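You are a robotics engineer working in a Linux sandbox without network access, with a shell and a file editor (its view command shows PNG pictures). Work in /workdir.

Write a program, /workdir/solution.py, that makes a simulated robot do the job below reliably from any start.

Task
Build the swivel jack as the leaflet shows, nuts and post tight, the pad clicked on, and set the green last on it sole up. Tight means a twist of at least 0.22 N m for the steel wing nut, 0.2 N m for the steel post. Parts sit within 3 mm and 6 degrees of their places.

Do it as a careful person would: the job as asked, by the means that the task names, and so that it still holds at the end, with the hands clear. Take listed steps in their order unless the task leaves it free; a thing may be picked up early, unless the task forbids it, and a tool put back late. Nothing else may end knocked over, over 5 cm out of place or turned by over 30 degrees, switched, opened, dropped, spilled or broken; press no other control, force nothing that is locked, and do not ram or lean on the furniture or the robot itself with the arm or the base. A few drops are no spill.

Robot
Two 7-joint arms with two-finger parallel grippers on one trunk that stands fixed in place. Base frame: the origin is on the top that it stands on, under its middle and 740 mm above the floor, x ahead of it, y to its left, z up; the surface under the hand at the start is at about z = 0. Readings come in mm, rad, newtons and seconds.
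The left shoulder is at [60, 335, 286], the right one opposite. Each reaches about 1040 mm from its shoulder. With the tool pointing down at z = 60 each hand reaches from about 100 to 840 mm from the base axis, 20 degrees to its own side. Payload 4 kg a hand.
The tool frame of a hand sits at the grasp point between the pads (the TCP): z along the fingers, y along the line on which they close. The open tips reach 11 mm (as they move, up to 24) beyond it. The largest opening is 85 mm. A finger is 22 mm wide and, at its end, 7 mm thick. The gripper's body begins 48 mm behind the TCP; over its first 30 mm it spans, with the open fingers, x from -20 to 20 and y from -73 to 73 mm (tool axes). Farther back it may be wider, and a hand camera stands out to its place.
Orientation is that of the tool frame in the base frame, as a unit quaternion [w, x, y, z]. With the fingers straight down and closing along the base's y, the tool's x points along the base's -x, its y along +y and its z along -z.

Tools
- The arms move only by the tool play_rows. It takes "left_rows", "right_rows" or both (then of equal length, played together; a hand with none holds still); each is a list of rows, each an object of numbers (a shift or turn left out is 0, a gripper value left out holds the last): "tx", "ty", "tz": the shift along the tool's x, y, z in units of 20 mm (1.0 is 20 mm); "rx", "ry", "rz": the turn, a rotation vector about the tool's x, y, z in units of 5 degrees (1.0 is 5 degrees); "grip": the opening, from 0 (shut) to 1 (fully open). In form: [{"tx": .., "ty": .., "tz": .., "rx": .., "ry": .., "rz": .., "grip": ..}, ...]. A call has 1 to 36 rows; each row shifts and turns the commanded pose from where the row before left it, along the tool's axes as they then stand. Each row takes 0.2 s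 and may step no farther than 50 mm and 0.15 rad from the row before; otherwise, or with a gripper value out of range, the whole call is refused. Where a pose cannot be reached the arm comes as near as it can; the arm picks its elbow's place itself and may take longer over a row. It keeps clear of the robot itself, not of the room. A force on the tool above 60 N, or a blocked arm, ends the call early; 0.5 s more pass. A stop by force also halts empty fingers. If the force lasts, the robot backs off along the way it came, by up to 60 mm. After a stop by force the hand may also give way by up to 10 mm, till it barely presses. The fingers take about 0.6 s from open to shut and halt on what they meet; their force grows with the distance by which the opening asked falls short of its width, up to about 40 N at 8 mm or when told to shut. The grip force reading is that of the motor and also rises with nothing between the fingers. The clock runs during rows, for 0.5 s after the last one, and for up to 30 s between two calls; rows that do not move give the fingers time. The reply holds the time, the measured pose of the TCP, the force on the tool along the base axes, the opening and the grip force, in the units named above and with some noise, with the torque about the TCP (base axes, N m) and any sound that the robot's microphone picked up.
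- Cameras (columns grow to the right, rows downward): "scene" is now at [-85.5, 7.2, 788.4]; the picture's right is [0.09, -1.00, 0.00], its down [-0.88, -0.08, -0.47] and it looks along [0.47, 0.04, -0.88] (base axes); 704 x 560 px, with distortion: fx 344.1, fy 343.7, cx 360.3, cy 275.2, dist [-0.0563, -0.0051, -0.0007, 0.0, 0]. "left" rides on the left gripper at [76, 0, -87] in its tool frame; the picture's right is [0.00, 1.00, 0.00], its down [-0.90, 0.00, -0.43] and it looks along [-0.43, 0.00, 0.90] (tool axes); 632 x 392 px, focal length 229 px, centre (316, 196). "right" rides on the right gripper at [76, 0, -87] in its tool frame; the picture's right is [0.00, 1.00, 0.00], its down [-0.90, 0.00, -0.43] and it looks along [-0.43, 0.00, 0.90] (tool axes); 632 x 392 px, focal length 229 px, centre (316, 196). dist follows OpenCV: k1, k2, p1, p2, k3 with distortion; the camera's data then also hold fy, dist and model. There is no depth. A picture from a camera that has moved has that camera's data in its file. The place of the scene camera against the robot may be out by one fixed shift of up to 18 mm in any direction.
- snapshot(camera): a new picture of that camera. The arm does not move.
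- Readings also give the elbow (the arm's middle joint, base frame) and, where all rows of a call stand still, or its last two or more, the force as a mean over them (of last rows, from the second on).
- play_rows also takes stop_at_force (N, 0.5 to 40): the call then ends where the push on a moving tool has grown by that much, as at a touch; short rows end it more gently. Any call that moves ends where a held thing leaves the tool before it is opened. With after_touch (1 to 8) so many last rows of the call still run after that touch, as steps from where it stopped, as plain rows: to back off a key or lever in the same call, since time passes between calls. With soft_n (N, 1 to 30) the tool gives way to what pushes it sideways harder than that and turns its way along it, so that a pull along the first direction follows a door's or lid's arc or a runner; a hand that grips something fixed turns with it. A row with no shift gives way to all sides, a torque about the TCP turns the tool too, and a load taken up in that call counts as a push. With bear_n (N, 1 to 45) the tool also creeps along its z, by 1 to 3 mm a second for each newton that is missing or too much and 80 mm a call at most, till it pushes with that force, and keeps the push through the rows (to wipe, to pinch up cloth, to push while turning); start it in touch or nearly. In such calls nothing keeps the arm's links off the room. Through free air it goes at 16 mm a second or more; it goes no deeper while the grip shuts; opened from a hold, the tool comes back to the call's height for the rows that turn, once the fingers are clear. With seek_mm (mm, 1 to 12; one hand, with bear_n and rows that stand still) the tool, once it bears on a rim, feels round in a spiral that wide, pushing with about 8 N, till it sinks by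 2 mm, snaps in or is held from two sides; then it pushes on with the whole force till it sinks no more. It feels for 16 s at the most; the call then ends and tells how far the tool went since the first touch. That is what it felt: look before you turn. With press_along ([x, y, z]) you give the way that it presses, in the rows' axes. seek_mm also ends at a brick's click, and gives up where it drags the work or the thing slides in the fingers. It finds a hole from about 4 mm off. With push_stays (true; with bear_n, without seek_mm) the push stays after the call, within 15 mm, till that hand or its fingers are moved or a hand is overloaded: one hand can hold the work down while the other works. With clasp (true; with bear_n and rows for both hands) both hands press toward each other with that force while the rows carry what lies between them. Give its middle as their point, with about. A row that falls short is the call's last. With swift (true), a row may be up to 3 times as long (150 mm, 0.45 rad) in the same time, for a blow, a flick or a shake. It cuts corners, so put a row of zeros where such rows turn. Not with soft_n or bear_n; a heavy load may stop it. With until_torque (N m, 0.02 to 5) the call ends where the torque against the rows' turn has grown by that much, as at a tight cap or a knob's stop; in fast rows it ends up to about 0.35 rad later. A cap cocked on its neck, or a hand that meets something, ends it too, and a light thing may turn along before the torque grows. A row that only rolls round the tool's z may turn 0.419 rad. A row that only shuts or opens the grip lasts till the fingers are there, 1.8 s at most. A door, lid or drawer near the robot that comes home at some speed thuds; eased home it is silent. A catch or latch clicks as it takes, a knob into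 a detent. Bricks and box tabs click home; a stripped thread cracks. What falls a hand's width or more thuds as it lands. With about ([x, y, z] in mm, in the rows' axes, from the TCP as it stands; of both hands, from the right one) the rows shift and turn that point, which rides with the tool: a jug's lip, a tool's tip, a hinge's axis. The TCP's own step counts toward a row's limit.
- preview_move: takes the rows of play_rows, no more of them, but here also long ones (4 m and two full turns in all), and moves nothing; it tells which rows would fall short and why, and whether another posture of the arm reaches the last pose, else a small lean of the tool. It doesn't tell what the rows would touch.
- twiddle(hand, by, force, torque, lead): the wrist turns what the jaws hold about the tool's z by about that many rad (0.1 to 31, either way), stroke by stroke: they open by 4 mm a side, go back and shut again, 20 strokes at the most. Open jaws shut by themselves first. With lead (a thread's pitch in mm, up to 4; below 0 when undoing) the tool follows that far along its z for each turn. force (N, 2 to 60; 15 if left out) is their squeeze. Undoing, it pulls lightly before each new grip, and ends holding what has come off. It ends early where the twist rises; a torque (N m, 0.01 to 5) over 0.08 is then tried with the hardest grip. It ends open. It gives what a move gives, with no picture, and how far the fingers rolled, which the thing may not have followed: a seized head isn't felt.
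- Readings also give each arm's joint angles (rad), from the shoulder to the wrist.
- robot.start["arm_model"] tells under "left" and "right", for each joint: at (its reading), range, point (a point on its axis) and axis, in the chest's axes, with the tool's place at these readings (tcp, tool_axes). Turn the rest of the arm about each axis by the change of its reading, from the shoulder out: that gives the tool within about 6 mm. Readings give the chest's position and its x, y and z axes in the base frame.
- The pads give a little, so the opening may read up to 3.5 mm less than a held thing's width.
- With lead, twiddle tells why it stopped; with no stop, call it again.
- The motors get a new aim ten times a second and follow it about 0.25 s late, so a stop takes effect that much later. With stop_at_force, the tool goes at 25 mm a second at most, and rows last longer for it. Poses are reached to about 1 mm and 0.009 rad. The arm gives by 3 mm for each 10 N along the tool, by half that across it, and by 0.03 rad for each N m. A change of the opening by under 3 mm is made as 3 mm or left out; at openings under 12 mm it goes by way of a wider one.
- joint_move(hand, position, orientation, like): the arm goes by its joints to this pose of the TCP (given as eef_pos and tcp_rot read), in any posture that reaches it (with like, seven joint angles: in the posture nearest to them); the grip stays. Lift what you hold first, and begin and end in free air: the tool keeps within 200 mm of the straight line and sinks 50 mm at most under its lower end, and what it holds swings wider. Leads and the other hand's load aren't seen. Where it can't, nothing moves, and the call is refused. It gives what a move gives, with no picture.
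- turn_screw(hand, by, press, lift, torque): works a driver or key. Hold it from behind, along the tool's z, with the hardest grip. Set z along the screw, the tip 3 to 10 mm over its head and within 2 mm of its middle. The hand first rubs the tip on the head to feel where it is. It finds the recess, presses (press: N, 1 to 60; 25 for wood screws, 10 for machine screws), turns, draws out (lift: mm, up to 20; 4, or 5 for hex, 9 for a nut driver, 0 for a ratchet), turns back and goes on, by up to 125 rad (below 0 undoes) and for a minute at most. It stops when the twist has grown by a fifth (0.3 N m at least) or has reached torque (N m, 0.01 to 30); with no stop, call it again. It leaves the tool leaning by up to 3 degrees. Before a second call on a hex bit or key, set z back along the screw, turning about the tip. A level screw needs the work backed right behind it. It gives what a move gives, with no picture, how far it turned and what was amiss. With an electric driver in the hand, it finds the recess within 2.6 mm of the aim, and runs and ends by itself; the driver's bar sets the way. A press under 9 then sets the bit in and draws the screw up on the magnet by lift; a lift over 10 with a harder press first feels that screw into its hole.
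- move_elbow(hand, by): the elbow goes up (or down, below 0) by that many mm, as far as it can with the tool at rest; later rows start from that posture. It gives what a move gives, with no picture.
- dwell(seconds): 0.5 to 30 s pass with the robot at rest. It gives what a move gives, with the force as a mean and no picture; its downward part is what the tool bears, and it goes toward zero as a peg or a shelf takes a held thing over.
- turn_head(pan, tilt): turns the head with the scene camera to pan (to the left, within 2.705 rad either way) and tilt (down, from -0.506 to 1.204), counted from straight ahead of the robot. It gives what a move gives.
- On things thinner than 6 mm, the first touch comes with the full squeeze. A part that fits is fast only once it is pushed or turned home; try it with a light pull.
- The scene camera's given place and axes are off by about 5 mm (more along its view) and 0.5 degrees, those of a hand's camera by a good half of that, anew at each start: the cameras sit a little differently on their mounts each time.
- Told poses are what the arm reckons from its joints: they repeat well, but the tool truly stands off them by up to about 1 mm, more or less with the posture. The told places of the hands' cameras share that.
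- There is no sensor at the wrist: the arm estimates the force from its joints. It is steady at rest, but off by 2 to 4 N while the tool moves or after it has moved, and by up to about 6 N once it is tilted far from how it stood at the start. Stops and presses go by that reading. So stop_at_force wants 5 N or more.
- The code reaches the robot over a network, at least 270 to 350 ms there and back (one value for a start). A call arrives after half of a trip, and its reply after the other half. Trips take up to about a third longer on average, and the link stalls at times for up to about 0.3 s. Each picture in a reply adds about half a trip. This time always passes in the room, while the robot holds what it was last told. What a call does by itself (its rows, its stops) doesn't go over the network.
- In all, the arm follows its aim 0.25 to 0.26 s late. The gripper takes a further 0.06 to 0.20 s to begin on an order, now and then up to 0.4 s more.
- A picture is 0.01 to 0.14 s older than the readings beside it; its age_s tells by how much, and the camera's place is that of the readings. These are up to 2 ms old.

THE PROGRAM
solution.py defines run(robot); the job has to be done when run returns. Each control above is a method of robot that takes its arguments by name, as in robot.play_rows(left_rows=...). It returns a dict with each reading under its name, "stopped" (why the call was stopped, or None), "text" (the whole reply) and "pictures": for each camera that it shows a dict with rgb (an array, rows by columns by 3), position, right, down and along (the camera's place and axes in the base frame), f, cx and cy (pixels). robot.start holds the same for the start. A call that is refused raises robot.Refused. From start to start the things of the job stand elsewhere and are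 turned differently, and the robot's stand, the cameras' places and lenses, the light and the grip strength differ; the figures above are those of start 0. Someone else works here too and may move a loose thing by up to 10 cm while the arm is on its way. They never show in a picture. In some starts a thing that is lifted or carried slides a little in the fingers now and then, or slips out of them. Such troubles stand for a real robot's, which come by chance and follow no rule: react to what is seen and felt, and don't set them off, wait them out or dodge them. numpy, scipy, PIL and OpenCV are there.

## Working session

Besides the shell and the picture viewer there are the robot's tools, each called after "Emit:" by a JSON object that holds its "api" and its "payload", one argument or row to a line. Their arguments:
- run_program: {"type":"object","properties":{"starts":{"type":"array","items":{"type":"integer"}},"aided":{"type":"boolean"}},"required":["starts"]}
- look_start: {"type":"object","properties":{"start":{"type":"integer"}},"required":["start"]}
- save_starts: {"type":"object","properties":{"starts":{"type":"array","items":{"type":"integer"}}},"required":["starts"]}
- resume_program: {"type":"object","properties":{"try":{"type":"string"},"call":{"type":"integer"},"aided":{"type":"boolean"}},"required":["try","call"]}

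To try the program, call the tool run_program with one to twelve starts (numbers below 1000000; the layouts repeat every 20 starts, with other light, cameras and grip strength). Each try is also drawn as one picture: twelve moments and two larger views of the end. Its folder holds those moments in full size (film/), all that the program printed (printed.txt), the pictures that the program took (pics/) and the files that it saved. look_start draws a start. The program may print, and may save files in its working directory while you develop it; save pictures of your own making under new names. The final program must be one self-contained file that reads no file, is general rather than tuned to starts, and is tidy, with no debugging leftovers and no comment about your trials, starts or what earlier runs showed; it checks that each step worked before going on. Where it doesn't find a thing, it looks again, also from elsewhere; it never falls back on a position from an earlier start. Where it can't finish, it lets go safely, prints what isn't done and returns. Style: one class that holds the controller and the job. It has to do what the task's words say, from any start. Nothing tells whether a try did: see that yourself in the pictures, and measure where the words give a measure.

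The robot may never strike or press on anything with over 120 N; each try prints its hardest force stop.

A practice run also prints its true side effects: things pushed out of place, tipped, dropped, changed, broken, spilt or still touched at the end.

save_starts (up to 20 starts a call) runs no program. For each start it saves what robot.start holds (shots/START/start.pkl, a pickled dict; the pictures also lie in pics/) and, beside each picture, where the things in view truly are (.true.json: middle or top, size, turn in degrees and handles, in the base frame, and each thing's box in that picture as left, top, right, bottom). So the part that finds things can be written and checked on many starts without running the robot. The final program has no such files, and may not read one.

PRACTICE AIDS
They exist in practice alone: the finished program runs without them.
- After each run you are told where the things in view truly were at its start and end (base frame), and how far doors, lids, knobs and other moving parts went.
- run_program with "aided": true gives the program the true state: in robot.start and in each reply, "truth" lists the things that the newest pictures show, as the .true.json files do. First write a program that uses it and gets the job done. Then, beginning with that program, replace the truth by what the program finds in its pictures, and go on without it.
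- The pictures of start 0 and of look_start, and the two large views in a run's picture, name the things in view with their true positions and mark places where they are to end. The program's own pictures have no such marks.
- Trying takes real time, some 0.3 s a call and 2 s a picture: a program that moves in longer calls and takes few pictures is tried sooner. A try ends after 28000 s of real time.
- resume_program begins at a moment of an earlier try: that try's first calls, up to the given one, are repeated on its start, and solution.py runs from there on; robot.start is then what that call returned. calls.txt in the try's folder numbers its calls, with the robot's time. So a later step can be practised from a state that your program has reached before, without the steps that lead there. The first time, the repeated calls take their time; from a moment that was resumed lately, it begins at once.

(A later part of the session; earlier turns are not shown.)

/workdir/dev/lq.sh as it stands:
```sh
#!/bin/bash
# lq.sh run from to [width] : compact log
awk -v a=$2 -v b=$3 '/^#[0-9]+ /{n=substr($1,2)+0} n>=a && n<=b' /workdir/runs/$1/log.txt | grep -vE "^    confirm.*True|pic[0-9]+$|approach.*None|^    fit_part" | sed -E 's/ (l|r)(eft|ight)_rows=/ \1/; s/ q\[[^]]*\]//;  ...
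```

View /workdir/runs/043_start163/film.png

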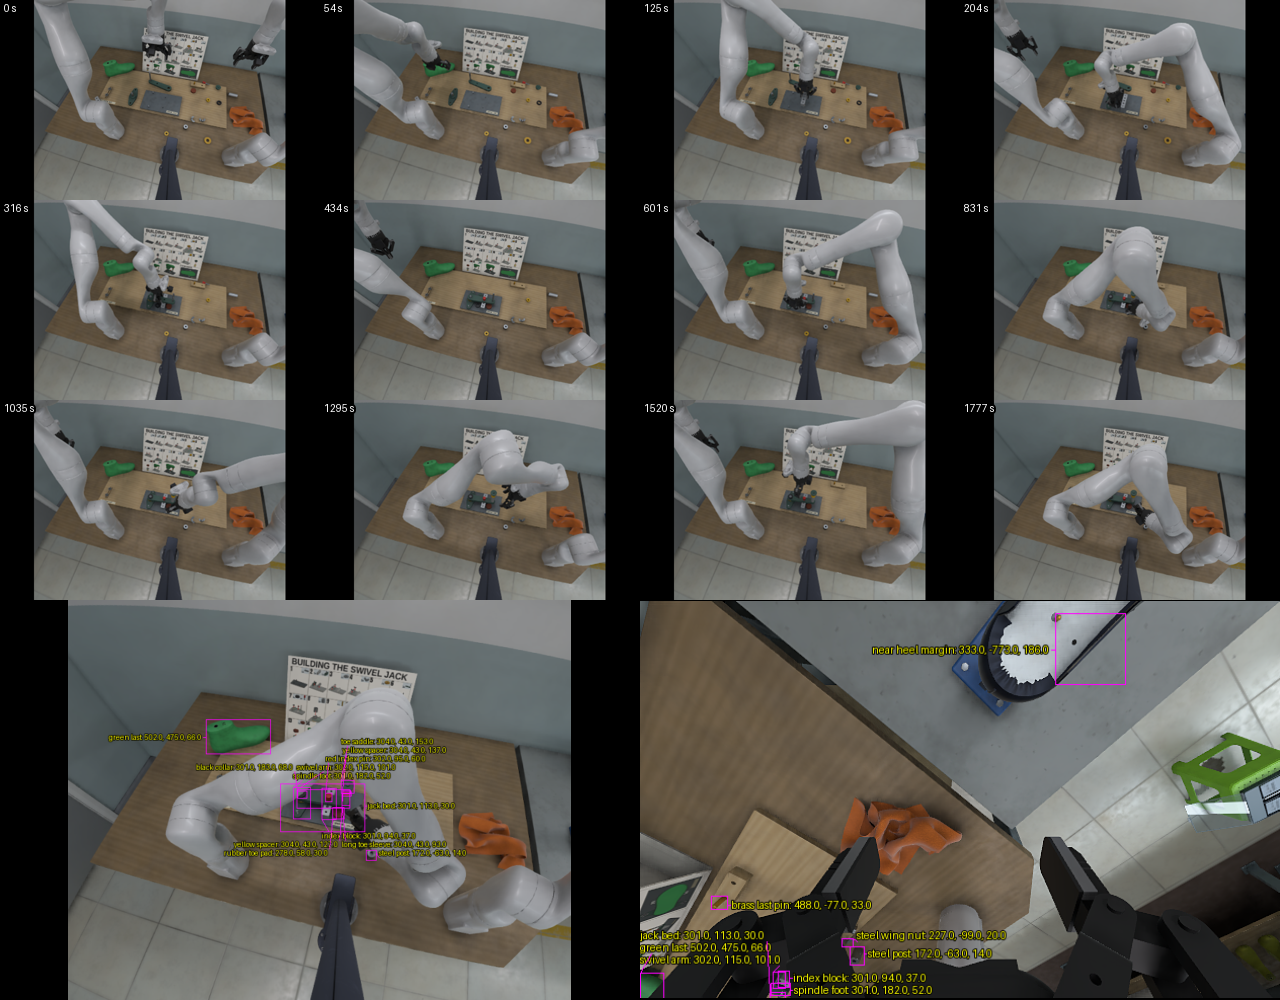

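```bash
cd /workdir && cat src/i_put.py
```

```text
    def descend(self, hand, goal, opening):
        """Comes straight down to the goal with the fingers at that opening, unless they meet something."""
        start = self.aimed[hand]
        above, near = drawn_up(goal, start[2, 3] - goal[2, 3] - 5), drawn_up(goal, 40)
        way = between(start, above, 5, 4) + between(above, near, 5) + between(near, goal, 5)
        self.follow(hand, way, opening, stop_at_force=9)

    def press_wings(self, hand, nut):
        """Tips a wing nut from its hub, on which it would roll over in the grip, onto both of its wings."""
        T = self.aliases(nut)[0]
        outward = unit(T[:3, 2] * (1, 1, 0))
        spot = apply(T, (0, 1.8, 17)) + 11 * outward + finger_tip(22) * UP
        ends = [shifted(pointing_down(heading(outward) + turn), spot) for turn in (0, 180)]
        for end in sorted(ends, key=lambda end: abs(winding(hand, end))):
            over, near, touch = (shifted(end, z * UP - 4 * outward) for z in (45, 14, 5))
            if self.fits_at(hand, end, 22, self.obstacles(nut)) and self.travel(hand, over, [end], 22):
                self.follow(hand, between(self.aimed[hand], near, 5) + between(near, touch, 2) + between(touch, end, 2),
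                            stop_at_force=9)
                self.rise(hand, 40, 10)
                nut.T, nut.views = T, []
                return True
        return False

    def take(self, thing, plan):
        """Grips the thing as planned, looks how it sits in the fingers and lifts it. False if they do not find it."""
        hand = plan.hand
        self.descend(hand, plan.at, plan.opening)
        if self.height_over(hand, plan.at) < 3:
            slip = apply(inverse(self.tool(hand)), plan.at[:3, 3]) * (1, 0, 1)
            self.set_opening(hand, 0)
            if abs(self.width(hand) + 1 - plan.width) < thing.shape.creep:
                view, tool, planned = self.look(hand), self.tool(hand), shifted(inverse(plan.grip), slip)
                seen = inverse(tool) @ fit(thing.shape, tool @ planned, [view], (1.5, 1, 0.3, 0.2, 1, 0.3),
                                           (6, 4, 3, 2, 2), axes=tool[:3, :3])
                if plan.pinpointed and (np.array(gap(seen, planned)) < (2.5, 4)).all():
                    seen = shifted(planned, (0, (seen - planned)[1, 3], 0))
                thing.grip = plan.grip
                self.note_held(hand, thing, seen, view)
                self.lift(hand, 40)
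                return self.holding(hand)
            self.set_opening(hand, plan.opening)
        self.shun(hand, plan.at)
        self.rise(hand, 60)
        return False

    def note_held(self, hand, thing, in_hand, view):
        thing.hand, thing.in_hand, thing.width, self.held[hand] = hand, in_hand, self.width(hand), thing
        thing.seems = self.seeming(hand, in_hand, view, (5, 4, 3, 2, 2))[1]

    def gripping(self, hand):
        thing = self.held[hand]
        return thing is not None and abs(self.width(hand) - thing.width) < thing.shape.creep

    def holding(self, hand):
        """Whether the hand still holds its thing as it took it. One that has fallen is forgotten, to be found anew."""
        thing = self.held[hand]
        if thing and not self.gripping(hand):
            self.set_opening(hand, 0)
            if self.width(hand) < 2:
                thing.T, thing.hand, self.held[hand] = self.tool(hand) @ thing.in_hand, None, None
                self.forget(thing)
        return self.gripping(hand)

    def carried(self):
        return [(thing.shape, self.tool(hand) @ thing.in_hand) for hand, thing in self.held.items() if thing]

    def seeming(self, hand, start, view, reaches):
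        """The edge support and the pose in the hand that best fits the view, if the thing is free to slide."""
        shape, tool = self.held[hand].shape, self.tool(hand)
        T = fit(shape, tool @ start, [view], (5, 1, 5, 0.2, 8, 0.3), reaches, axes=tool[:3, :3])
        return edge_support(shape, T, [view]), inverse(tool) @ T

    def regard(self, hand, view):
        """Follows the held thing if the view shows that it has slid in the fingers since it was last seen."""
        thing, down = self.held[hand], -self.tool(hand)[2, :3]
        support, seems = self.seeming(hand, thing.seems, view, (3, 2, 2))
        rivals = [self.seeming(hand, shifted(thing.seems, sunk * down), view, (14, 10, 7, 5, 4, 3, 2, 2))
                  for sunk in (0, 10, 20, 30)]
        rival, elsewhere = max(rivals, key=lambda pair: pair[0])
        if rival > 0.05 + 1.2 * support:
            seems = elsewhere
        before, after = (apply(T, thing.shape.corners) for T in (thing.seems, seems))
        if np.linalg.norm(np.cross(unit(before - CAMERA), after - before), axis=1).mean() > 0.9:
            thing.in_hand, thing.seems = seems @ inverse(thing.seems) @ thing.in_hand, seems

    def move_bed(self, T):
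        self.bed.T = T
        for thing in self.things:
            if thing.built and thing is not self.bed:
                thing.T = T @ thing.on_bed

    def refit_bed(self, view):
        """Measures the bed again in a new view. False if it is not there."""
        others = self.obstacles(self.bed) + self.carried()
        level = pose((*self.bed.T[:2, 3], BED_LEVEL), (0, 0, heading(self.bed.T[:3, 0])))
        T = fit(BED, level, [view], (1.5, 1.5, 0.3, 0.01, 0.01, 0.3), (5, 3, 2, 2), others)
        if edge_support(BED, T, [view], others) < 0.3:
            far = fit(BED, level, [view], (15, 15, 0.3, 0.01, 0.01, 10), (24, 18, 12, 8, 5, 3, 2, 2), others)
            T = max((T, far), key=lambda T: edge_support(BED, T, [view], others) - 0.06 * (T is far))
        self.move_bed(T)
        return edge_support(BED, T, [view], others) > 0.2

    def refit(self, view, thing):
        """Measures a built part again where it sits on the bed. The swivel arm may have swung round."""
        if thing is self.bed:
            return
        shape, others, T = thing.shape, self.in_front_of(thing), self.bed.T @ thing.on_bed
        if thing.name == "swivel arm" and edge_support(shape, T, [view], others) < 0.2:
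            T = T @ spin(max(range(-60, 61), key=lambda turn: edge_support(shape, T @ spin(turn), [view], others)
                             - 0.08 * bool(turn)))
        thing.T = fit(shape, T, [view], (0.4, 0.4, 0.02, 0.01, 0.01, 0.5), (3, 2, 2), others)
        thing.on_bed = inverse(self.bed.T) @ thing.T

    def in_front_of(self, thing):
        return self.carried() + (self.obstacles(thing) if self.knows(thing) else [])

    def find_bed_again(self, hand):
        view = self.look_at(hand, self.bed.T[:3, 3], distance=330)
        T = self.find_bed(view) if view and not self.refit_bed(view) else None
        if T is not None:
            self.move_bed(T @ spin(180 * (gap(T, self.bed.T)[1] > 90)))

    def sight(self, hand, place, goal):
        """Measures the held thing and what it goes onto with the hand's own camera. False if the bed has moved off."""
        view, base = self.look(hand), place.on
        self.regard(hand, view)
        if not self.refit_bed(view):
            self.find_bed_again(hand)
            return False
        self.refit(view, base)
        if place.fine and slant_of(goal) < 15:
            forward = unit(self.tool(hand)[:3, 0] * (1, 1, 0))
            T, share = self.pinpoint(hand, base.shape, base.T, view, lambda: self.in_front_of(base))
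            base.T = shifted(T, -(share @ forward) * forward)
        return True

    def aim(self, hand, place, seat):
        """Looks at the held thing over its place. Returns the tool's pose that seats it, or None."""
        thing = self.held[hand]
        goal = seat @ inverse(thing.in_hand)
        over = self.hover(hand, goal, place.entry + 36)
        if not self.travel(hand, over, [goal, *rolled(goal, place.sweep, 60)]) or not self.holding(hand):
            return None
        if not place.on:
            return goal
        if not place.sight(hand, place, goal) or not self.holding(hand):
            return None
        exact = place.seats()[0]
        turn = yaw_between(exact, self.tool(hand) @ thing.in_hand)
        if place.keyed:
            turn = place.keyed * round(turn / place.keyed)
        return pose(exact[:3, 3], (spin(turn) @ exact)[:3, :3]) @ inverse(thing.in_hand)

    def lower(self, hand, goal, entry, end, force):
        """Lowers the held thing until the tool is `end` above the goal or meets something."""
        if not self.glide(hand, shifted(goal, (entry + 3) * UP), 12):
            off = 0.5 * (goal - self.tool(hand))[:3, 3] * (1, 1, 0)
            inside, last = (shifted(goal, off + z * UP) for z in (max(entry - 4, end), end))
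            self.follow(hand, between(self.aimed[hand], inside, 1.2) + between(inside, last, 5), stop_at_force=force)

    def height_over(self, hand, goal):
        return self.tool(hand)[2, 3] - goal[2, 3]

    def press(self, hand, force, aside=None, **options):
        """Pushes straight down with that force, on the spot or while moving aside."""
        start = self.aimed[hand]
        way = [start] * 3 if aside is None else between(start, shifted(start, aside), 2.5)
        return self.follow(hand, way, bear_n=force, press_along=(-start[2, :3]).tolist(), **options)

    def slide_in(self, hand, place, goal):
        """Slides the held thing onto its shaft or into its hole, feeling for it if need be."""
        self.lower(hand, goal, place.entry, -0.7, 9)
        nearly = min(place.nearly, place.entry / 2)
        for width in (4, 6):
            if self.height_over(hand, goal) > nearly and self.holding(hand):
                self.rise(hand, 2)
                self.press(hand, 14, seek_mm=width)
        return self.height_over(hand, goal) < nearly and self.holding(hand)

    def ease_on(self, hand, place, goal):
        """Lowers a long thing onto its pin without feeling for it, since a push would swing it round in the fingers."""
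        self.lower(hand, goal, place.entry, -0.7, 8)
        return self.height_over(hand, goal) < place.nearly and self.holding(hand)

    def start_in(self, hand, place, goal):
        """Starts the held thing in its hole or on its stud, from where it slides down by itself.

        Where it meets the rim it is lifted and tried a little aside, mostly along the camera's line of sight.
        """
        axes, sunk = spin(heading(goal[:3, 1]))[:3, [1, 0]], place.entry - 5
        for aside in [(x, 0) for x in (0, 1.6, -1.6, 3.2, -3.2)] + [*product((0.8, -0.8), (1.4, -1.4)), (0, 0)]:
            spot = shifted(goal, axes @ aside)
            self.lower(hand, spot, place.entry, place.drop, 6)
            if not self.holding(hand):
                break
            if self.height_over(hand, spot) < sunk:
                return True
            sunk = max(sunk, self.height_over(hand, spot) - 2.5)
            self.rise(hand, place.entry + 6 - (self.aimed[hand] - spot)[2, 3])
        return False

    def set_down(self, hand, place, goal):
        self.lower(hand, goal, place.drop + 2, -0.7 if finger_under(goal) else max(-0.5, place.drop - 2), 12)
        return self.holding(hand)

    def holds_fast(self, hand):
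        """Whether the held thing withstands a light pull."""
        start = self.tool(hand)
        for _ in range(5):
            if self.force(hand)[2] > -7 and self.height_over(hand, start) < 3.5:
                self.rise(hand, 2)
        fast = self.force(hand)[2] <= -7 and self.holding(hand)
        self.rise(hand, GIVE * self.force(hand)[2] - self.height_over(hand, start))
        return fast

    def twist(self, hand):
        """The torque that the fingers were holding, found by opening them."""
        before = self.reading[hand + "_moment"][2]
        self.set_opening(hand, self.held[hand].width + 8)
        return before - self.reading[hand + "_moment"][2]

    def stroke(self, hand):
        """How far the tool can roll on from here, if it is then to roll back by half a turn; 0 if not at all."""
        start = self.aimed[hand]
        return next((angle for angle in (180, 165, 195, 150, 210, 120, 90, 60) if self.in_reach(
            hand, [start, *rolled(start, angle, 45), *rolled(start @ spin(angle), -180, 45)])), 0)

    def regrip(self, hand, thread):
        """Opens, rolls back by half a turn and grips again. Returns how far the next stroke can go, if at all."""
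        start = pose(thread.at, upright(self.aimed[hand])[:3, :3])
        if self.follow(hand, [self.aimed[hand], start, *rolled(start, -180)], self.held[hand].width + 8):
            return 0
        self.raise_elbow(hand, 130)
        if np.linalg.norm(self.tool(hand)[:3, 3] - thread.at) > 1.8:
            self.aimed[hand] = self.tool(hand)
            self.glide(hand, pose(thread.at, self.aimed[hand][:3, :3]))
        self.set_opening(hand, 0)
        return self.stroke(hand)

    def wind(self, hand, thread, angle, step, **options):
        """Turns the gripped thing clockwise along its thread. Returns the part of the angle that is left."""
        first = self.tool(hand)
        self.follow(hand, rolled(self.aimed[hand], angle, step), **options)
        done = (90 - yaw_between(first, self.tool(hand))) % 360 - 90
        thread.depth -= LEAD * done / 360
        if done > 140:
            thread.at[:2] += 0.4 * ((first + self.tool(hand))[:2, 3] / 2 - thread.at[:2])
        return angle - done

    def screw_on(self, hand, place, goal):
        """Starts the held thing on its thread, unless it is on it already, and tightens it."""
        thing, angle = self.held[hand], place.sweep
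        hold = thing.shape.holds[0]
        thing.grip = pose((hold.frame[2, 3] - hold.depth + finger_tip(hold.width)) * UP, thing.grip[:3, :3])
        thread = Record(at=(goal @ thing.in_hand)[:3, 3] + (thing.grip[2, 3] + place.drop) * UP, depth=0)
        if self.height_over(hand, goal) > place.entry + 10:
            self.lower(hand, goal, place.entry, 0, 7)
        else:
            angle = self.stroke(hand)
            if self.holds_fast(hand):
                return self.tighten(hand, thread, angle)
        for _ in range(3):
            if not (angle and self.holding(hand) and self.height_over(hand, goal) < place.entry + 4):
                break
            turning = rolled(self.aimed[hand] @ thing.in_hand, -angle, 10)
            self.follow(hand, [T @ inverse(thing.in_hand) for T in turning], bear_n=5)
            thread.depth = self.height_over(hand, goal)
            if self.gripping(hand) and self.holds_fast(hand):
                return self.tighten(hand, thread, 0)
            angle = self.gripping(hand) and self.regrip(hand, thread)
        if self.held[hand] and not self.gripping(hand):
            self.let_go(hand, 50)
        return False

    def tighten(self, hand, thread, left):
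        """Runs the thing down its thread in half turns, slowly at the end, until it withstands the twist."""
        for _ in range(24):
            left = left if left > 10 else self.regrip(hand, thread)
            if not left or not self.gripping(hand):
< truncated lines 280-435 >
...)
            seat = (self.landing(hand, thing, place, grip, thing.width, self.tool(hand)) or (0, seat))[1]
        return False

    def perch(self, hand, thing, place):
        """Looks for the thing anywhere on the shaft or thread of its place. Returns its pose, or None."""
        shape, landing = thing.shape, self.landing(hand, thing, place, thing.grip, thing.width, self.tool(hand))
        if not landing or not self.travel(hand, self.hover(hand, landing[1] @ thing.grip, place.entry + 40),
                                          opening=thing.width + 18):
            return None
        view = self.look(hand)
        self.refit_bed(view)
        place.on.T = self.bed.T @ getattr(place.on, "on_bed", np.eye(4))
        others, yaws = self.obstacles(), range(0, place.keyed or shape.period or 1, 360 if place.keyed else 10)
        poses = [shifted(place.seats()[0] @ spin(yaw), z * UP) for yaw in yaws for z in range(0, place.entry + 3, 2)]
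        poses = sorted(poses, key=lambda T: -edge_support(shape, T, [view], others))[:4]
        poses = [fit(shape, T, [view], (0.5, 0.5, 1.5, 3, 3, 5), (3, 2, 2), others) for T in poses]
        T = max(poses, key=lambda T: edge_support(shape, T, [view], others))
        return T if edge_support(shape, T, [view], others) > 0.24 and shows_colour(shape, T, view) else None

    def rescue(self, hand, thing, place):
        """Goes on with a thing that has left the fingers over its place and has stayed on its shaft or thread."""
        for _ in range(3):
            if self.held[hand] or np.linalg.norm((thing.T - place.seats()[0])[:2, 3]) > 25:
                break
            self.forget(thing)
            T = self.perch(hand, thing, place)
            if T is None:
                break
            self.things.append(thing)
            seat = place.seats()[0]
            thing.T, height = T, T[2, 3] - seat[2, 3]
            seats = [seat @ spin(yaw_between(seat, T) + yaw) for yaw in range(0, 360, thing.shape.period or 15)]
            if height < max(3, place.drop - 3) and not place.sweep:
                if place.finish(thing, hand, seats[0]):
                    return True
                continue
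            rise, others = max(height, place.drop) * UP, self.obstacles(thing)
            goal = min((seat @ thing.grip for seat in seats), key=lambda goal: (
                not self.fits_at(hand, shifted(goal, rise), thing.width + 18, others),
                abs(winding(hand, goal) - place.sweep / 2) + 30 * strain_at(hand, goal)))
            at = shifted(goal, rise)
            if self.go(hand, shifted(at, 40 * UP), [at]) and not self.glide(hand, at, 5, stop_at_force=9):
                self.set_opening(hand, 0)
                if abs(self.width(hand) - thing.width) < 4:
                    self.note_held(hand, thing, inverse(thing.grip), self.look(hand))
                    if self.complete(hand, place, goal):
                        return True
                    continue
            self.set_opening(hand, thing.width + 18)
            self.rise(hand, 50)
        if thing.hand is None:
            self.forget(thing)
        return False

    def put_down(self, hand):
        """Sets what the hand holds, if anything, on a free spot of the board, about as it hangs in the hand."""
        askew, thing = not self.holding(hand), self.held[hand]
        if thing is None:
            return
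        shape, erect = thing.shape, upright(self.tool(hand)) @ thing.in_hand
        rests = [self.levelled(shape, T) for T in (self.tool(hand) @ thing.in_hand, erect)]
        T = next((T for T in rests if slant_of(T @ inverse(thing.in_hand)) < 60), erect)
        if askew:  # it may hang a good deal lower than it was gripped
            self.rise(hand, 30)
            thing.in_hand = inverse(self.tool(hand)) @ T
        for spot, turn in product(self.free_spots(thing), (0, yaw_between(T, thing.T))):
            seat = self.settled(shape, pose(spot) @ spin(turn) @ pose(turn=T[:3, :3]) @ pose(-shape.middle))
            goal = seat @ inverse(thing.in_hand)
            if clearance(shape, shifted(seat, 3 * UP), self.obstacles(), 1) > 0 and self.travel(
                    hand, self.hover(hand, goal, 25), [goal]):
                break
        lowest = apply(self.tool(hand) @ thing.in_hand, thing.shape.corners)[:, 2].min()
        self.glide(hand, shifted(self.aimed[hand], -(lowest + 30 * askew) * UP), 4, stop_at_force=7)
        self.let_go(hand, 60)

    def pinches(self, thing):
        """Ways to close the fingers on the thing's body just anyhow, as (cost, hand, the tool's pose, width)."""
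        points, body = apply(thing.T, thing.shape.skin), apply(thing.T, thing.shape.solids[0].corners.mean(0))
        for yaw, lean, aside in product(range(0, 360, 15), (0, 12, -12, 28, -28), (0, 7, -7)):
            T = shifted(pointing_down(yaw, lean), body) @ pose((aside, 0, -17))
            local = apply(inverse(T), points)
            sides = np.percentile(local[np.abs(local[:, 0]) < 13, 1], (0, 100))
            T, width = T @ pose((0, sides.mean(), 0)), np.ptp(sides)
            if width < FULLY_OPEN - 10:
                tips = apply(T, box((-11, 11), (-width / 2 - 12, 0, width / 2 + 12), (finger_tip(0.7 * width),)))
                lift = (self.floor_under(tips, 1) + 0.5 - tips[:, 2]).max()
                depth = body[2] + 3.5 - apply(T, (-aside, 0, finger_tip(width)))[2] - lift
                for hand in HANDS if depth > 1 else ():
                    at = shifted(T, lift * UP)
                    cost = width / 6 + 20 / depth + abs(lean) / 20 + abs(aside) / 8 + overwound(hand, at)
                    cost += strain_at(hand, at, shifted(at, 60 * UP)) + 2 * self.wariness(hand, at)
                    yield cost, hand, at, width

    def shift(self, thing):
        """Takes a thing that no proper grip serves from whichever side has room, and lays it on a free spot."""
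        options = ((hand, at, width) for cost, hand, at, width in sorted(self.pinches(thing), key=lambda way: way[0])
                   if cost < np.inf and self.fits_at(hand, at, width + 10, self.obstacles()))
        for hand, at, width in islice(options, 8):
            self.make_way(hand)
            self.shun(hand, at)
            if self.travel(hand, self.hover(hand, at, 50), [at], width + 10):
                self.descend(hand, at, width + 10)
                self.set_opening(hand, 0)
                if self.width(hand) > 2.5:
                    self.note_held(hand, thing, inverse(self.tool(hand)) @ thing.T, self.look(hand))
                else:
                    self.empty.append(apply(thing.T, thing.shape.middle))
                self.lift(hand, 40)
                self.put_down(hand)
                return
        self.draw_out(thing)

    def touches(self, thing):
        """Ways to draw the thing aside under the shut fingertips, as (cost, hand, the tool's pose, the direction)."""
        points, others = apply(thing.T, thing.shape.skin), self.obstacles(thing)
        top = np.r_[apply(thing.T, thing.shape.middle)[:2], points[:, 2].max()]
        for way in heading(self.bed.T[:3, 0]) + np.arange(0, 360, 45):
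            ahead, aside = spin(way)[:3, :2].T
            if any(clearance(thing.shape, shifted(thing.T, far * ahead + 3 * UP), others, 1) < -1.5
                   for far in (10, 20, 35)):
                continue
            for yaw, lean, share in product(range(0, 360, 90), (0, 20, 40, 55), (-0.5, 0.1, 0.75)):
                T = pose(turn=lean * aside) @ pointing_down(way + yaw)
                tips = apply(T, box((-11, 11), (-7, 7), (finger_tip(0),)))
                edge = tips[np.argsort(tips @ (UP + ahead / 10))[:2]].mean(0)
                at = shifted(T, top + share * ((points - top) @ ahead).max() * ahead - edge)
                for hand in HANDS:
                    cost = 2 * share + lean / 20 + overwound(hand, at) + 2 * self.wariness(hand, at)
                    yield cost + strain_at(hand, at, shifted(at, 60 * UP)), hand, at, ahead

    def draw_out(self, thing):
        """Bears on a thing that lies in a corner and slides it toward the open."""
        options = ((hand, at, ahead) for cost, hand, at, ahead in sorted(self.touches(thing), key=lambda way: way[0])
                   if cost < np.inf and all(self.fits_at(hand, shifted(at, far * ahead), 0, self.obstacles(thing))
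                                            for far in (0, 12, 24, 35)))
        for hand, at, ahead in islice(options, 8):
            self.make_way(hand)
            self.shun(hand, at)
            if self.travel(hand, self.hover(hand, at, 50), [at, shifted(at, 35 * ahead)], 0):
                self.descend(hand, at, 0)
                self.press(hand, 8)
                if self.height_over(hand, at) > -0.6 * np.ptp(apply(thing.T, thing.shape.corners)[:, 2]):
                    self.press(hand, 8, 35 * ahead)
                else:
                    self.empty.append(apply(thing.T, thing.shape.middle))
                self.rise(hand, 70, 10)
                return

    # ------------------------------------------------------------ places

    def place(self, seats, **more):
        """Where a part can go, and how it is put there.

        keyed: the turn between seats that are alike; 0 if any turn will do.
        entry, drop, nearly: the heights over its seat at which it first touches, is let go, and counts as down.
        slant, sweep: how far the tool may lean, and must be able to roll.
        fine: it has to be measured from two sides.
        """
        usual = dict(on=None, keyed=0, entry=0, drop=0, nearly=4.5, slant=51, sweep=0, fine=False, tries=3,
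                     sight=self.sight, fix=self.slide_in, finish=self.seated)
        return Record(seats=seats, **{**usual, **more})

    def place_on(self, base, x, y, z, entry, offset=np.eye(4), **more):
        """A place over a point of a built part, z above the bed's underside, reached `entry` below first touch."""
        def seats():
            return [pose((*apply(base.T, (x, y, 0))[:2], self.bed.T[2, 3] + z), self.bed.T[:3, :3]) @ offset]
        return self.place(seats, on=base, entry=entry, **more)

    def thread_tip(self, base, *at):
        T = base.T @ pose(at)
        return Record(name="thread", shape=THREAD_TIP, T=T, on_bed=inverse(self.bed.T) @ T)

    def free_spots(self, thing):
        """A few spots on the board with room around them for the thing and a hand, and last its own."""
        shape, others, apart, needed = thing.shape, self.obstacles(thing)[2:], [], thing.shape.radius + 12
        spots = [apply(self.bed.T, (x, y, 0)) for x in range(-330, 331, 30) for y in range(-45, 166, 30)]
        spots = [(min(np.linalg.norm((apply(T, other.skin) - spot)[:, :2], axis=1).min() for other, T in others), spot)
                 for spot in spots if np.allclose(self.floor_under(spot + turned((needed, 0))), BOARD_TOP, atol=2)]
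        spots.sort(key=lambda pair: np.linalg.norm(pair[1][:2] - (380, 0)) / 12 - min(pair[0], shape.radius + 55))
        for room, spot in spots:
            if len(apart) < 4 and room > needed and all(np.linalg.norm(spot - other) > 80 for other in apart):
                apart.append(spot)
        return [*apart, apply(thing.T, shape.middle)]

    def leading_to(self, place, thing, poses):
        """Those of the poses from which the thing could be taken to the place with little trouble."""
        actual, rated = thing.T, []
        for T in poses:
            thing.T = T
            rated += [(plan.cost, T) for plan in islice(self.plans(thing, place), 1)]
        thing.T = actual
        slack = 4 if thing.shape.edge_holds else 1.5  # a hand that lies low finds room at few of them
        return [T for cost, T in rated if cost < min(cost for cost, _ in rated) + slack]

    def resting_places(self, thing, place):
        """Places on the board from which the thing is easier to take: standing, about to tip upright, or lying."""
        shape, spots, now = thing.shape, self.free_spots(thing), self.aliases(thing)[0]
        hinge, fallen = spin(heading(-now[2, :3]) * bool(shape.period))[:3, 1], tilt_of(now) > 45

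        def laid(turn, span, onward):
            poses = [self.settled(shape, pose(spot, (0, 0, yaw)) @ turn @ pose(-shape.middle))
                     for yaw in range(0, span, 45 if span * len(spots) > 900 else 30) for spot in spots]
            even = [T for T in poses if np.ptp([self.floor_under(apply(T, shape.skin), rim) for rim in (-5, 10)]) < 1]
            return self.leading_to(onward, thing, even or poses)
        standing = laid(np.eye(4), shape.period or 1, place) if shape.leans else []
        for lean in shape.leans[:None if fallen else 1] if standing else ():
            seats = [self.settled(shape, T @ pose(turn=lean * hinge)) for T in standing]
            leaning = dict(drop=3, slant=67) if lean else {}
            place = self.place(seats.copy, keyed=shape.period, fix=self.set_down, **leaning)
            yield place
        if fallen:
            level = pose(turn=LYING) if tilt_of(now) > 150 else self.levelled(shape, now)
            seats = laid(spin(-heading(level[:3, 2])) @ pose(turn=level[:3, :3]), 360, place)
            if seats:
                yield self.place(seats.copy, keyed=360, drop=2, fix=self.set_down)

    def fetch(self, name, place):
        """Picks up a part of that name in a grip that suits the place, by way of the board if no one grip serves."""
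        stuck, misses = False, 0
        for attempt in range(16):
            for hand in HANDS:
                self.put_down(hand)
            if misses == 3:  # another part may have been taken for it
                self.take_stock([view for hand in HANDS for view in self.look_around(hand, -3 * attempt)])
                misses = 0
            thing = self.loose(name)
            for target in chain([place], self.resting_places(thing, place)):
                plan = self.approach(thing, target)
                if plan or not self.knows(thing):
                    break
            if plan and self.take(thing, plan):
                if target is place:
                    return thing, plan
                self.deliver(plan.hand, plan.seat, target)
                stuck, misses = False, 0
            else:
                misses += 1
                if self.knows(thing) and thing.hand is None:
                    if stuck:
                        self.shift(thing)
                    self.forget(thing)
                    stuck = not stuck
        raise RuntimeError(f"the {name} could not be picked up")

    def fit_part(self, name, place):
        """Fetches a part of that name and puts it in its place."""
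        for _ in range(5):
            thing, plan = self.fetch(name, place)
            if self.deliver(plan.hand, plan.seat, place) or self.rescue(plan.hand, thing, place):
                return thing
        raise RuntimeError(f"the {name} could not be put in its place")
```

```bash
cd /workdir && cat src/b_kit.py
```

```text
# ---------------------------------------------------------------- the kit

WOOD, GREY, TEAL, GREEN, GOLD, RED = range(6)
UPRIGHT, LYING, UPSIDE_DOWN = (0, 0, 0), (0, 90, 0), (0, 180, 0)
SPINDLE, STUD, INDEX, ROD = -70, 53, 18, 70
BOARD_TOP, BED_LEVEL, STUD_TOP, SPINDLE_TOP = 12, 14, 33.2, 57
LEAD, TIGHT = 1.3, 0.28


def across(low, high, width, x=0, yaw=None, depth=None, slant=57):
    """A hold on an upright line of a part: from any side, or with the jaws closing along y turned by yaw."""
    return Record(frame=pose((x, 0, (low + high) / 2), (0, 0, yaw or 0)), length=high - low, width=width,
                  step=15 if yaw is None else 180, depth=depth or min(15, (high - low) / 2 + 6), slant=slant)


def end_to_end(radius, height):
    """A hold on both ends of a round part that lies with its x downward."""
    frame = pose((0, 0, height / 2), (0, -90, 0)) @ spin(90)
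    return Record(frame=frame, length=1.4 * radius, width=height, step=180, depth=radius + 3, slant=57)


def on_edge(x, y, height, side, depth=3):
    """A hold on the top and the underside of a part that has fallen over, with the side at that heading up."""
    frame = pose((x, y, height / 2), (0, 0, side + 90)) @ pose(turn=(90, 0, 0))
    return Record(frame=frame, length=20, width=height, step=180, depth=depth, slant=57)


def kind(shape, holds=(), rests=(UPRIGHT,), period=0, **more):
    """A sort of part, with the ways in which it can be held and in which it usually rests on a flat floor.

    period: the turn about its z after which it looks the same again; 0 if it is round.
    reversible: it is the same either way up.
    tumbles, edge_holds: how else it may rest after a fall, and how it can then be held to be stood up.
    twin: a turn about its middle after which only its holes tell how it lies.
    leans: angles from which it tips upright when it is let go.
    creep: by how much its width in the fingers may vary while it is still held well.
    least: the likeness at which it counts as seen.
    plain: how far under its top its colour shows, if not all over. Steel mirrors the wood except where it faces up.
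    """
    colour = shape.solids[0].colour
    usual = dict(reversible=False, tumbles=(), edge_holds=[], twin=None, leans=(0,), creep=4, least=0.16,
                 plain=int(colour == GREY))
    shape = Record(**vars(shape), **{**usual, **more}, colour=colour, holds=holds, usual_rests=rests, period=period)
    shape.rests = *rests, *shape.tumbles
    coloured = np.vstack([piece.corners for piece in shape.solids if piece.colour == shape.colour])
    shape.body = (coloured.min(0) + coloured.max(0)) / 2
    return shape


def tumbled(shape, T):
    """Whether the part, flat on its floor, rests in a way that it only comes to by a fall."""
    erect = abs(T[2, 2]) if shape.reversible else T[2, 2]
    return all(abs(erect - pose(turn=rest)[2, 2]) > 0.1 for rest in shape.usual_rests)


def tube(colour, outer, inner, height, **more):
    shape = model([(colour, turned((outer, 0), (outer, height)))], [(0, 0, inner, 0, height)])
    holds = [across(0, height, 2 * outer)] + (height > 2 * outer) * [end_to_end(outer, height)]
    return kind(shape, holds, reversible=True, **more)


def last_shape():
    """The last on its sole with the toe along x: level slices of the heel, upright ones of the forefoot."""
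    def rounded_end(z, end, length, wide):
        a = np.radians(np.arange(-90, 91, 15))
        return np.c_[end + length * (1 - np.cos(a)), wide * np.sin(a), np.full(len(a), z)]

    def neck(z):
        return [rounded_end(z, -100, 32, 21.2), rounded_end(z, -7.3, -42, 21.2)]

    def forefoot(x, middle, wide, low, high):
        side = (0.94, 0), (1, 0.25), (0.96, 0.55), (0.83, 0.8), (0.59, 0.97)
        return [(x, middle + sign * wide * y, low + (high - low) * z) for y, z in side for sign in (-1, 1)]

    heel = [rounded_end(*row) for row in ((0, -107.2, 31, 28.1), (9, -110.7, 32, 29.8), (24, -112, 31, 28.7),
                                          (42, -109.8, 33.5, 27), (65, -104.6, 36.5, 24.7), (65, 7.3, -42, 24.2))]
    front = [forefoot(*row) for row in (
        (-45, 0, 28.9, 0, 58), (-20, 0, 30.3, 0, 71), (0, 0, 33.7, 0, 58), (14, 0, 36.5, 0, 51), (30, 0, 39.1, 0, 45),
        (48, 0.6, 39.7, 0, 41.5), (64, 1.2, 38.5, 0.8, 36), (80, 2, 34, 2, 32.3), (95, 3, 25.8, 4.5, 29.8),
        (105, 3.6, 15.9, 6.8, 27.7), (111, 4, 4.2, 8.4, 23))]
    pieces = heel + neck(87) + front[:1], neck(84) + neck(LAST_HEIGHT), front[:3], front[2:5], front[4:]
    return model([(GREEN, np.vstack(piece)) for piece in pieces], [(LAST_HOLE, 0, 5.4, None, LAST_HEIGHT)], step=3)


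LAST_HOLE, LAST_HEIGHT, WAIST = -64.7, 109, 66
WING = [(7, 2.4), (11.3, 2.4), (18, 10.4), (19, 17.5), (16.4, 20.7), (11.5, 20.5), (7, 11.7)]
ON_HUB, ON_BOTH_WINGS, ON_ONE_WING = (90, 0, 0), (121, 0, 0), ((89.1, -14.9, 14.9), (89.1, 14.9, -14.9))
LABEL = np.array([(45, -64.6, 10), (115.6, -64.6, 10), (115.6, -50.1, 10), (45, -50.1, 10)])
BED = kind(model(
    [(GREY, slab(250, 140, 10, 2))]
    + [(GREY, turned((4, 10), (4, STUD_TOP - 2), (3, STUD_TOP), x=SPINDLE, y=y)) for y in (-STUD, STUD)]
    + [(GREY, turned((3, 10), (3, 19.5), (1.7, 21.5), x=INDEX, y=y)) for y in (-38, 38)],
    marks=[(LABEL[:, :2], 10)], step=3), period=360)
THREAD_TIP = model([(GREY, turned((4, -7), (4, -2), (3, 0)))], marks=[(disc(3)[::2], 0)], step=1)
KINDS = {
    "last": kind(
        last_shape(), [across(86, 109, 45.5, -48, 0)], period=360, creep=8, least=0.08, leans=(0, 28, 34),
        tumbles=((95.4, -7.9, 0), (-95.4, -7.9, 0)), edge_holds=[on_edge(26, 0, 56, side, 0) for side in (90, -90)]),
    "swivel arm": kind(
        model([(TEAL, prism([disc(20), disc(15, 140)], 0, 14)), (GREY, turned((5, 14), (5, 100), (3.5, 102), x=140))],
              [(0, 0, 8.4, 0, 14), (88, 0, 4.2, 0, 14)]),
        [across(0, 14, 35.5, 64, 0)], period=360, leans=(0, 38, 44),
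        tumbles=((90, 3.2, 0), (-90, 3.2, 0)), edge_holds=[on_edge(70, 0, 14, side) for side in (90, -90)]),
    "spindle foot": kind(
        model([(TEAL, prism([disc(15, 0, -STUD), box((-26, 26), (-11, 11), (0,))[:, :2], disc(15, 0, STUD)], 0, 10)),
               (TEAL, turned((20, 10), (20, 18))), (GREY, turned((8, 18), (8, 46.5), (6.5, 48))),
               (GREY, turned((4, 48), (4, SPINDLE_TOP - 2), (3, SPINDLE_TOP)))],
              [(0, y, 4.5, 0, 10) for y in (-STUD, STUD)]),
        [across(0, 10, 52, 0, 90)], period=180, leans=(0, 36, 48),
        tumbles=((0, 116, 0),), edge_holds=[on_edge(0, y, 10, side, -3) for y in (35, -35) for side in (0, 180)]),
    "saddle": kind(
        model([(TEAL, turned((12.5, 0), (12.5, 12))), (TEAL, turned((18, 12), (18, 16))),
               (TEAL, turned((5.75, 16), (5.75, 22)))], [(0, 0, 5.5, 0, None)]),
        [across(11, 17, 36, depth=12)], tumbles=((0, 65.4, 0), UPSIDE_DOWN), leans=(0, 25)),
    "pad": kind(
        model([(RED, turned((16.7, 0), (17.6, 0.9), (17.6, 11.1), (16.7, 12)))], [(0, 0, 6.2, 0, None)]),
        [across(0, 12, 36)], tumbles=(LYING,), twin=UPSIDE_DOWN, leans=(0, 30)),
    "index pin": kind(
        model([(RED, turned((6.75, 38), (9, 44), (9, 50), (7, 52))), (RED, turned((8, 30), (8, 33), (6.75, 38))),
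               (GREY, turned((3, 0), (4, 1.5), (4, 30)))]),
        [across(42, 52, 18), end_to_end(6, 52)], (UPRIGHT, LYING), leans=(), least=0.1),
    "bearing ring": tube(GOLD, 19.6, 8.4, 8, tumbles=(LYING,)),
    "spacer": tube(GOLD, 12.2, 5.5, 10, tumbles=(LYING,)),
    "brass pin": kind(
        model([(GOLD, turned((4.2, 0), (5, 1), (5.02, 21), (5, 41), (4.2, 42)))]),
        [across(22, 42, 10), end_to_end(5, 42)], (UPRIGHT, LYING), reversible=True, plain=22),
    "index block": kind(
        model([(GREY, slab(24, 100, 26, 3))],
              [(0, y, 3.2 if abs(y) > 20 else 4.25, 0, 26) for y in range(-38, 39, 19)]),
        [across(2, 26, 24, 0, 90)], period=180, reversible=True, leans=(0, 35, 37),
        twin=LYING, edge_holds=[on_edge(0, 0, 26, side, -5) for side in (0, 180)]),
    "collar": tube(GREY, 15.7, 8.5, 8, tumbles=(LYING,)),
    "sleeve": tube(GREY, 11, 5.5, 58, rests=(UPRIGHT, LYING)),
    "post": kind(
        model([(GREY, turned((12.7, 0), (12.7, 28)))], [(0, 0, 4.9, None, 28), (0, 0, 3.8, 0, None)]),
        [across(6, 28, 25.4), end_to_end(12.7, 28)], (UPRIGHT, LYING), twin=UPSIDE_DOWN),
    "wing nut": kind(
        model([(GREY, turned((8.2, 0), (8.2, 9.8)))]
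              + [(GREY, [(sign * x, y, z) for x, z in WING for y in (-1.8, 1.8)]) for sign in (-1, 1)],
              [(0, 0, 4.1, 0, 9.8)], step=1.5),
        [across(14, 21, 38, 0, 90, depth=12, slant=35)], (UPRIGHT, ON_BOTH_WINGS, ON_HUB, *ON_ONE_WING),
        period=180, leans=(0, 24, 36), least=0.2),
    "washer": tube(GREY, 11, 4.3, 4),
}
PAIRS, PLATES = ("spacer", "wing nut", "washer"), ("bed", "spindle foot", "index block", "swivel arm")

# What surrounds the bed, from the board's top under its middle. Parts can rest on the first three.
TAG = (-350, -72)
BOARD = model([(WOOD, box((-419, 419), (-82.5, 226), (-12, 0)))], step=50)
RACK = model([(WOOD, box((-380, -364), (-46, 45), (0, 8)))], step=50)
HOLDER = model([(WOOD, box((168, 268), (169, 205), (0, 18)))], step=50)
EASEL = (252, -12), (252, 8), (383, 240), (420, 240), (420, -12)
LEAFLET = model([(GREY, [(x, y, z) for x in (-225, 225) for y, z in EASEL]),
                 (GREY, box((-900, 900), (420, 500), (-12, 900)))], step=500)
FLANNEL = model([(RED, box((434, 700), (-100, 110), (-12, 28)))], step=500)
TRUNK = model([(GREY, turned((58, 0), (58, 136), sides=12)), (GREY, box((-66, 85), (-32, 43), (64, 136))),
               (GREY, turned((53, 136), (53, 800), sides=12))]
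              + [(GREY, turned((52, 0), (52, 340), x=60, y=y, sides=12)) for y in (-335, 335)], step=500)
```

```bash
cd /workdir && dev/lq.sh 043_start161 560 650 150 | head -120
```

```text
#560.1 preview_move {'right_rows': 31} right hand would fall short: row 24,25,26,27,28,30 (row 24: the arm would meet the robot's body; short by 32.0 
 shun right [55.4 -258.7 51.1 -55. -132.9 69.2] -> None 
#561.2 preview_move {'right_rows': 22} right hand would fall short: row 18,19,20,21,22 (row 18: the arm would meet the robot's body; short by 32.0 mm 
#562.1 preview_move {'right_rows': 22} right hand would fall short: row 19,20,21,22 (row 19: the arm would meet the robot's body; short by 76.0 mm and
#563.4 preview_move {'right_rows': 21} right hand would fall short: row 14,17,18,19,20,21 (row 14: the arm would meet the robot's body; short by 8.0 m
 shun left [21.4 -264. 51.1 -55.1 132.9 -69.2] -> None 
#564.2 preview_move {'left_rows': 21} left hand would fall short: row 17,18,19,20,21 (row 17: the arm would meet the robot's body; short by 9.0 mm and
 shun left [55.4 -258.7 51.1 117.3 -48.6 -25.3] -> None 
#565.6 preview_move {'left_rows': 20} left hand would fall short: row 12,16,17,18,19,20 (row 12: the arm would meet the other arm; short by 7.0 mm and
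#566.1 preview_move {'left_rows': 26} left hand would fall short: row 23 (row 23: the arm would meet the robot's body; short by 17.0 mm and 0.035 rad;
#567.0 preview_move {'left_rows': 29} left hand would fall short: row 21 (row 21: the arm would meet the other arm; short by 18.0 mm and 0.035 rad; an
 shun left [53.8 -260.3 54.4 48.6 -117.3 25.3] -> None 
#568.2 preview_move {'left_rows': 20} left hand would fall short: row 13,14,15,16,17,18,19,20 (row 13: the arm would meet the other arm; short by 22.0
#569.1 preview_move {'left_rows': 21} left hand would fall short: row 17,18,19,20,21 (row 17: the arm would meet the other arm; short by 41.0 mm and 0
#570.3 preview_move {'left_rows': 19} left hand would fall short: row 15,16,17,18,19 (row 15: the arm would meet the other arm; short by 33.0 mm and 0
 shun left [55.4 -258.7 51.1 -55. -132.9 69.2] -> None 
#571.3 preview_move {'left_rows': 27} left hand would fall short: row 23,24,25,26,27 (row 23: the arm would meet the other arm; short by 18.0 mm and 0
 draw_out <collar [38.9 -280.8 15.8 -106.1 35.4 106.1] s0.16> -> None 
 shift <collar [38.9 -280.8 15.8 -106.1 35.4 106.1] s0.16> -> None 
#573 t1240 l9 p[329.1,463.6,204.4] F[0.7,1.1,-0.7] Mz0.02 w85.2 
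#576 t1244 l9 p[336.7,514.8,204.9] F[1.2,-0.3,0.8] Mz0.19 w85.2 
#579 t1247 l5 p[269.6,540.7,218.5] F[1.9,-0.3,-1.2] Mz0.2 w85.2 
#582 t1251 l7 p[217.4,463.5,218.8] F[0.9,-0.5,-1.6] Mz0.04 w85.2 
#585 t1256 l17 p[275.4,286.5,155.1] F[0.1,-0.1,-0.2] Mz0.09 w85.2 
#588 t1261 l17 p[333.2,203.9,199.1] F[1.5,0.7,-0.2] Mz0.12 w85.2 
#591 t1266 l14 p[246.2,136.2,154.6] F[2.5,0.3,0.0] Mz0.25 w85.2 
#594 t1271 l12 p[334.2,640.9,288.9] F[0.5,-0.1,0.2] Mz0.02 w85.2 
#596 t1276 r14 p[329.2,-38.6,204.5] F[-1.4,-0.1,0.5] Mz-0.13 w85.2 
#599 t1280 r9 p[337.0,-89.0,204.1] F[-2.6,-1.0,-0.1] Mz0.16 w85.2 
#602 t1283 r5 p[169.3,-115.7,217.9] F[0.9,-0.9,-0.5] Mz0.0 w85.2 
#605 t1286 r9 p[171.9,-38.2,211.8] F[-1.1,-1.3,-0.1] Mz-0.11 w85.2 
#608 t1291 r16 p[246.0,134.2,154.6] F[-1.6,-0.1,0.9] Mz-0.02 w85.2 
#611 t1296 r14 p[193.7,221.2,199.1] F[-0.8,0.2,0.3] Mz-0.06 w85.2 
#614 t1300 r13 p[254.0,196.2,168.3] F[-1.5,-0.7,1.0] Mz0.02 w85.2 
 spot -> None <last [469.6 515.3 11.9 -0. -0.1 -13.6] s0.42> <saddle [287.9 230.2 24. -5.2] s0.33> <pad [229.8 159.1 24. -5.5] s0.21> <spacer [253.5 -
 take_stock [. . . .] -> None 
#617 t1339 r36 p[-47.1,-362.5,198.1] F[0.0,-0.6,2.9] Mz0.26 w85.2 
#618 t1340 r2 p[-47.6,-362.7,110.4] F[-2.7,-0.7,2.0] Mz-0.05 w85.2 
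#620 t1345 move_elbow hand=right by=400.0 p[-48.0,-362.6,111.0] F[-1.1,-0.7,1.1] Mz-0.05 w85.2 
#622 t1351 r23 p[-48.3,-423.9,152.5] F[-0.3,-1.4,0.5] Mz0.06 w85.2 
#625 t1361 r36 p[428.4,-744.1,329.8] F[-1.8,-0.4,0.6] Mz0.08 w85.2 
#626 t1362 r2 p[427.5,-744.3,330.8] F[1.0,-0.4,-0.9] Mz-0.13 w85.2 
REFUSED joint_move it found no way there; nothing moved
#629 t1371 r36 p[-51.9,-472.9,330.4] F[-1.8,0.0,-0.1] Mz-0.02 w85.2 
#630 t1374 r10 p[-52.6,-473.4,111.2] F[-0.2,-1.5,1.3] Mz0.02 w85.2 
#633 t1383 r36 p[363.1,-707.5,329.2] F[-2.1,-0.8,1.0] Mz-0.04 w85.2 
#634 t1386 r10 p[428.0,-744.1,330.4] F[-1.8,0.5,-0.9] Mz0.15 w85.2 
REFUSED joint_move it found no way there; nothing moved
#637 t1392 r21 p[65.8,-517.8,152.1] F[-1.1,-0.6,1.0] Mz-0.05 w85.2 
 spot -> None <collar [38.7 -281.1 15.8 -105.8 35.7 105.8] s0.17>
#640 t1399 r21 p[428.6,-742.8,331.0] F[-1.1,-1.0,-0.7] Mz0.06 w85.2 
REFUSED joint_move it found no way there; nothing moved
#642.3 preview_move {'right_rows': 24} right hand would fall short: row 15,16,17,18,19,20,21,22,23,24 (row 15: joint 1,3 at its end (1 is at the shoul
#643.1 preview_move {'right_rows': 24} right hand would fall short: row 15,16,17,18,19,20,21,22,23,24 (row 15: joint 1,3 at its end (1 is at the shoul
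#644.3 preview_move {'right_rows': 22} right hand would fall short: row 18,19,20,21,22 (row 18: the arm would meet the robot's body; short by 33.0 mm 
#646 t1402 r1 p[428.6,-742.9,330.2] F[-1.0,-0.8,-1.2] Mz0.09 w85.2 
REFUSED joint_move it found no way there; nothing moved
 shun right [18.4 -265.6 26.1 45.2 133.8 -16.4] -> None 
#649 t1405 r1 p[428.6,-742.9,330.2] F[-1.1,-0.7,-1.3] Mz0.08 w85.2 
REFUSED joint_move it found no way there; nothing moved
```

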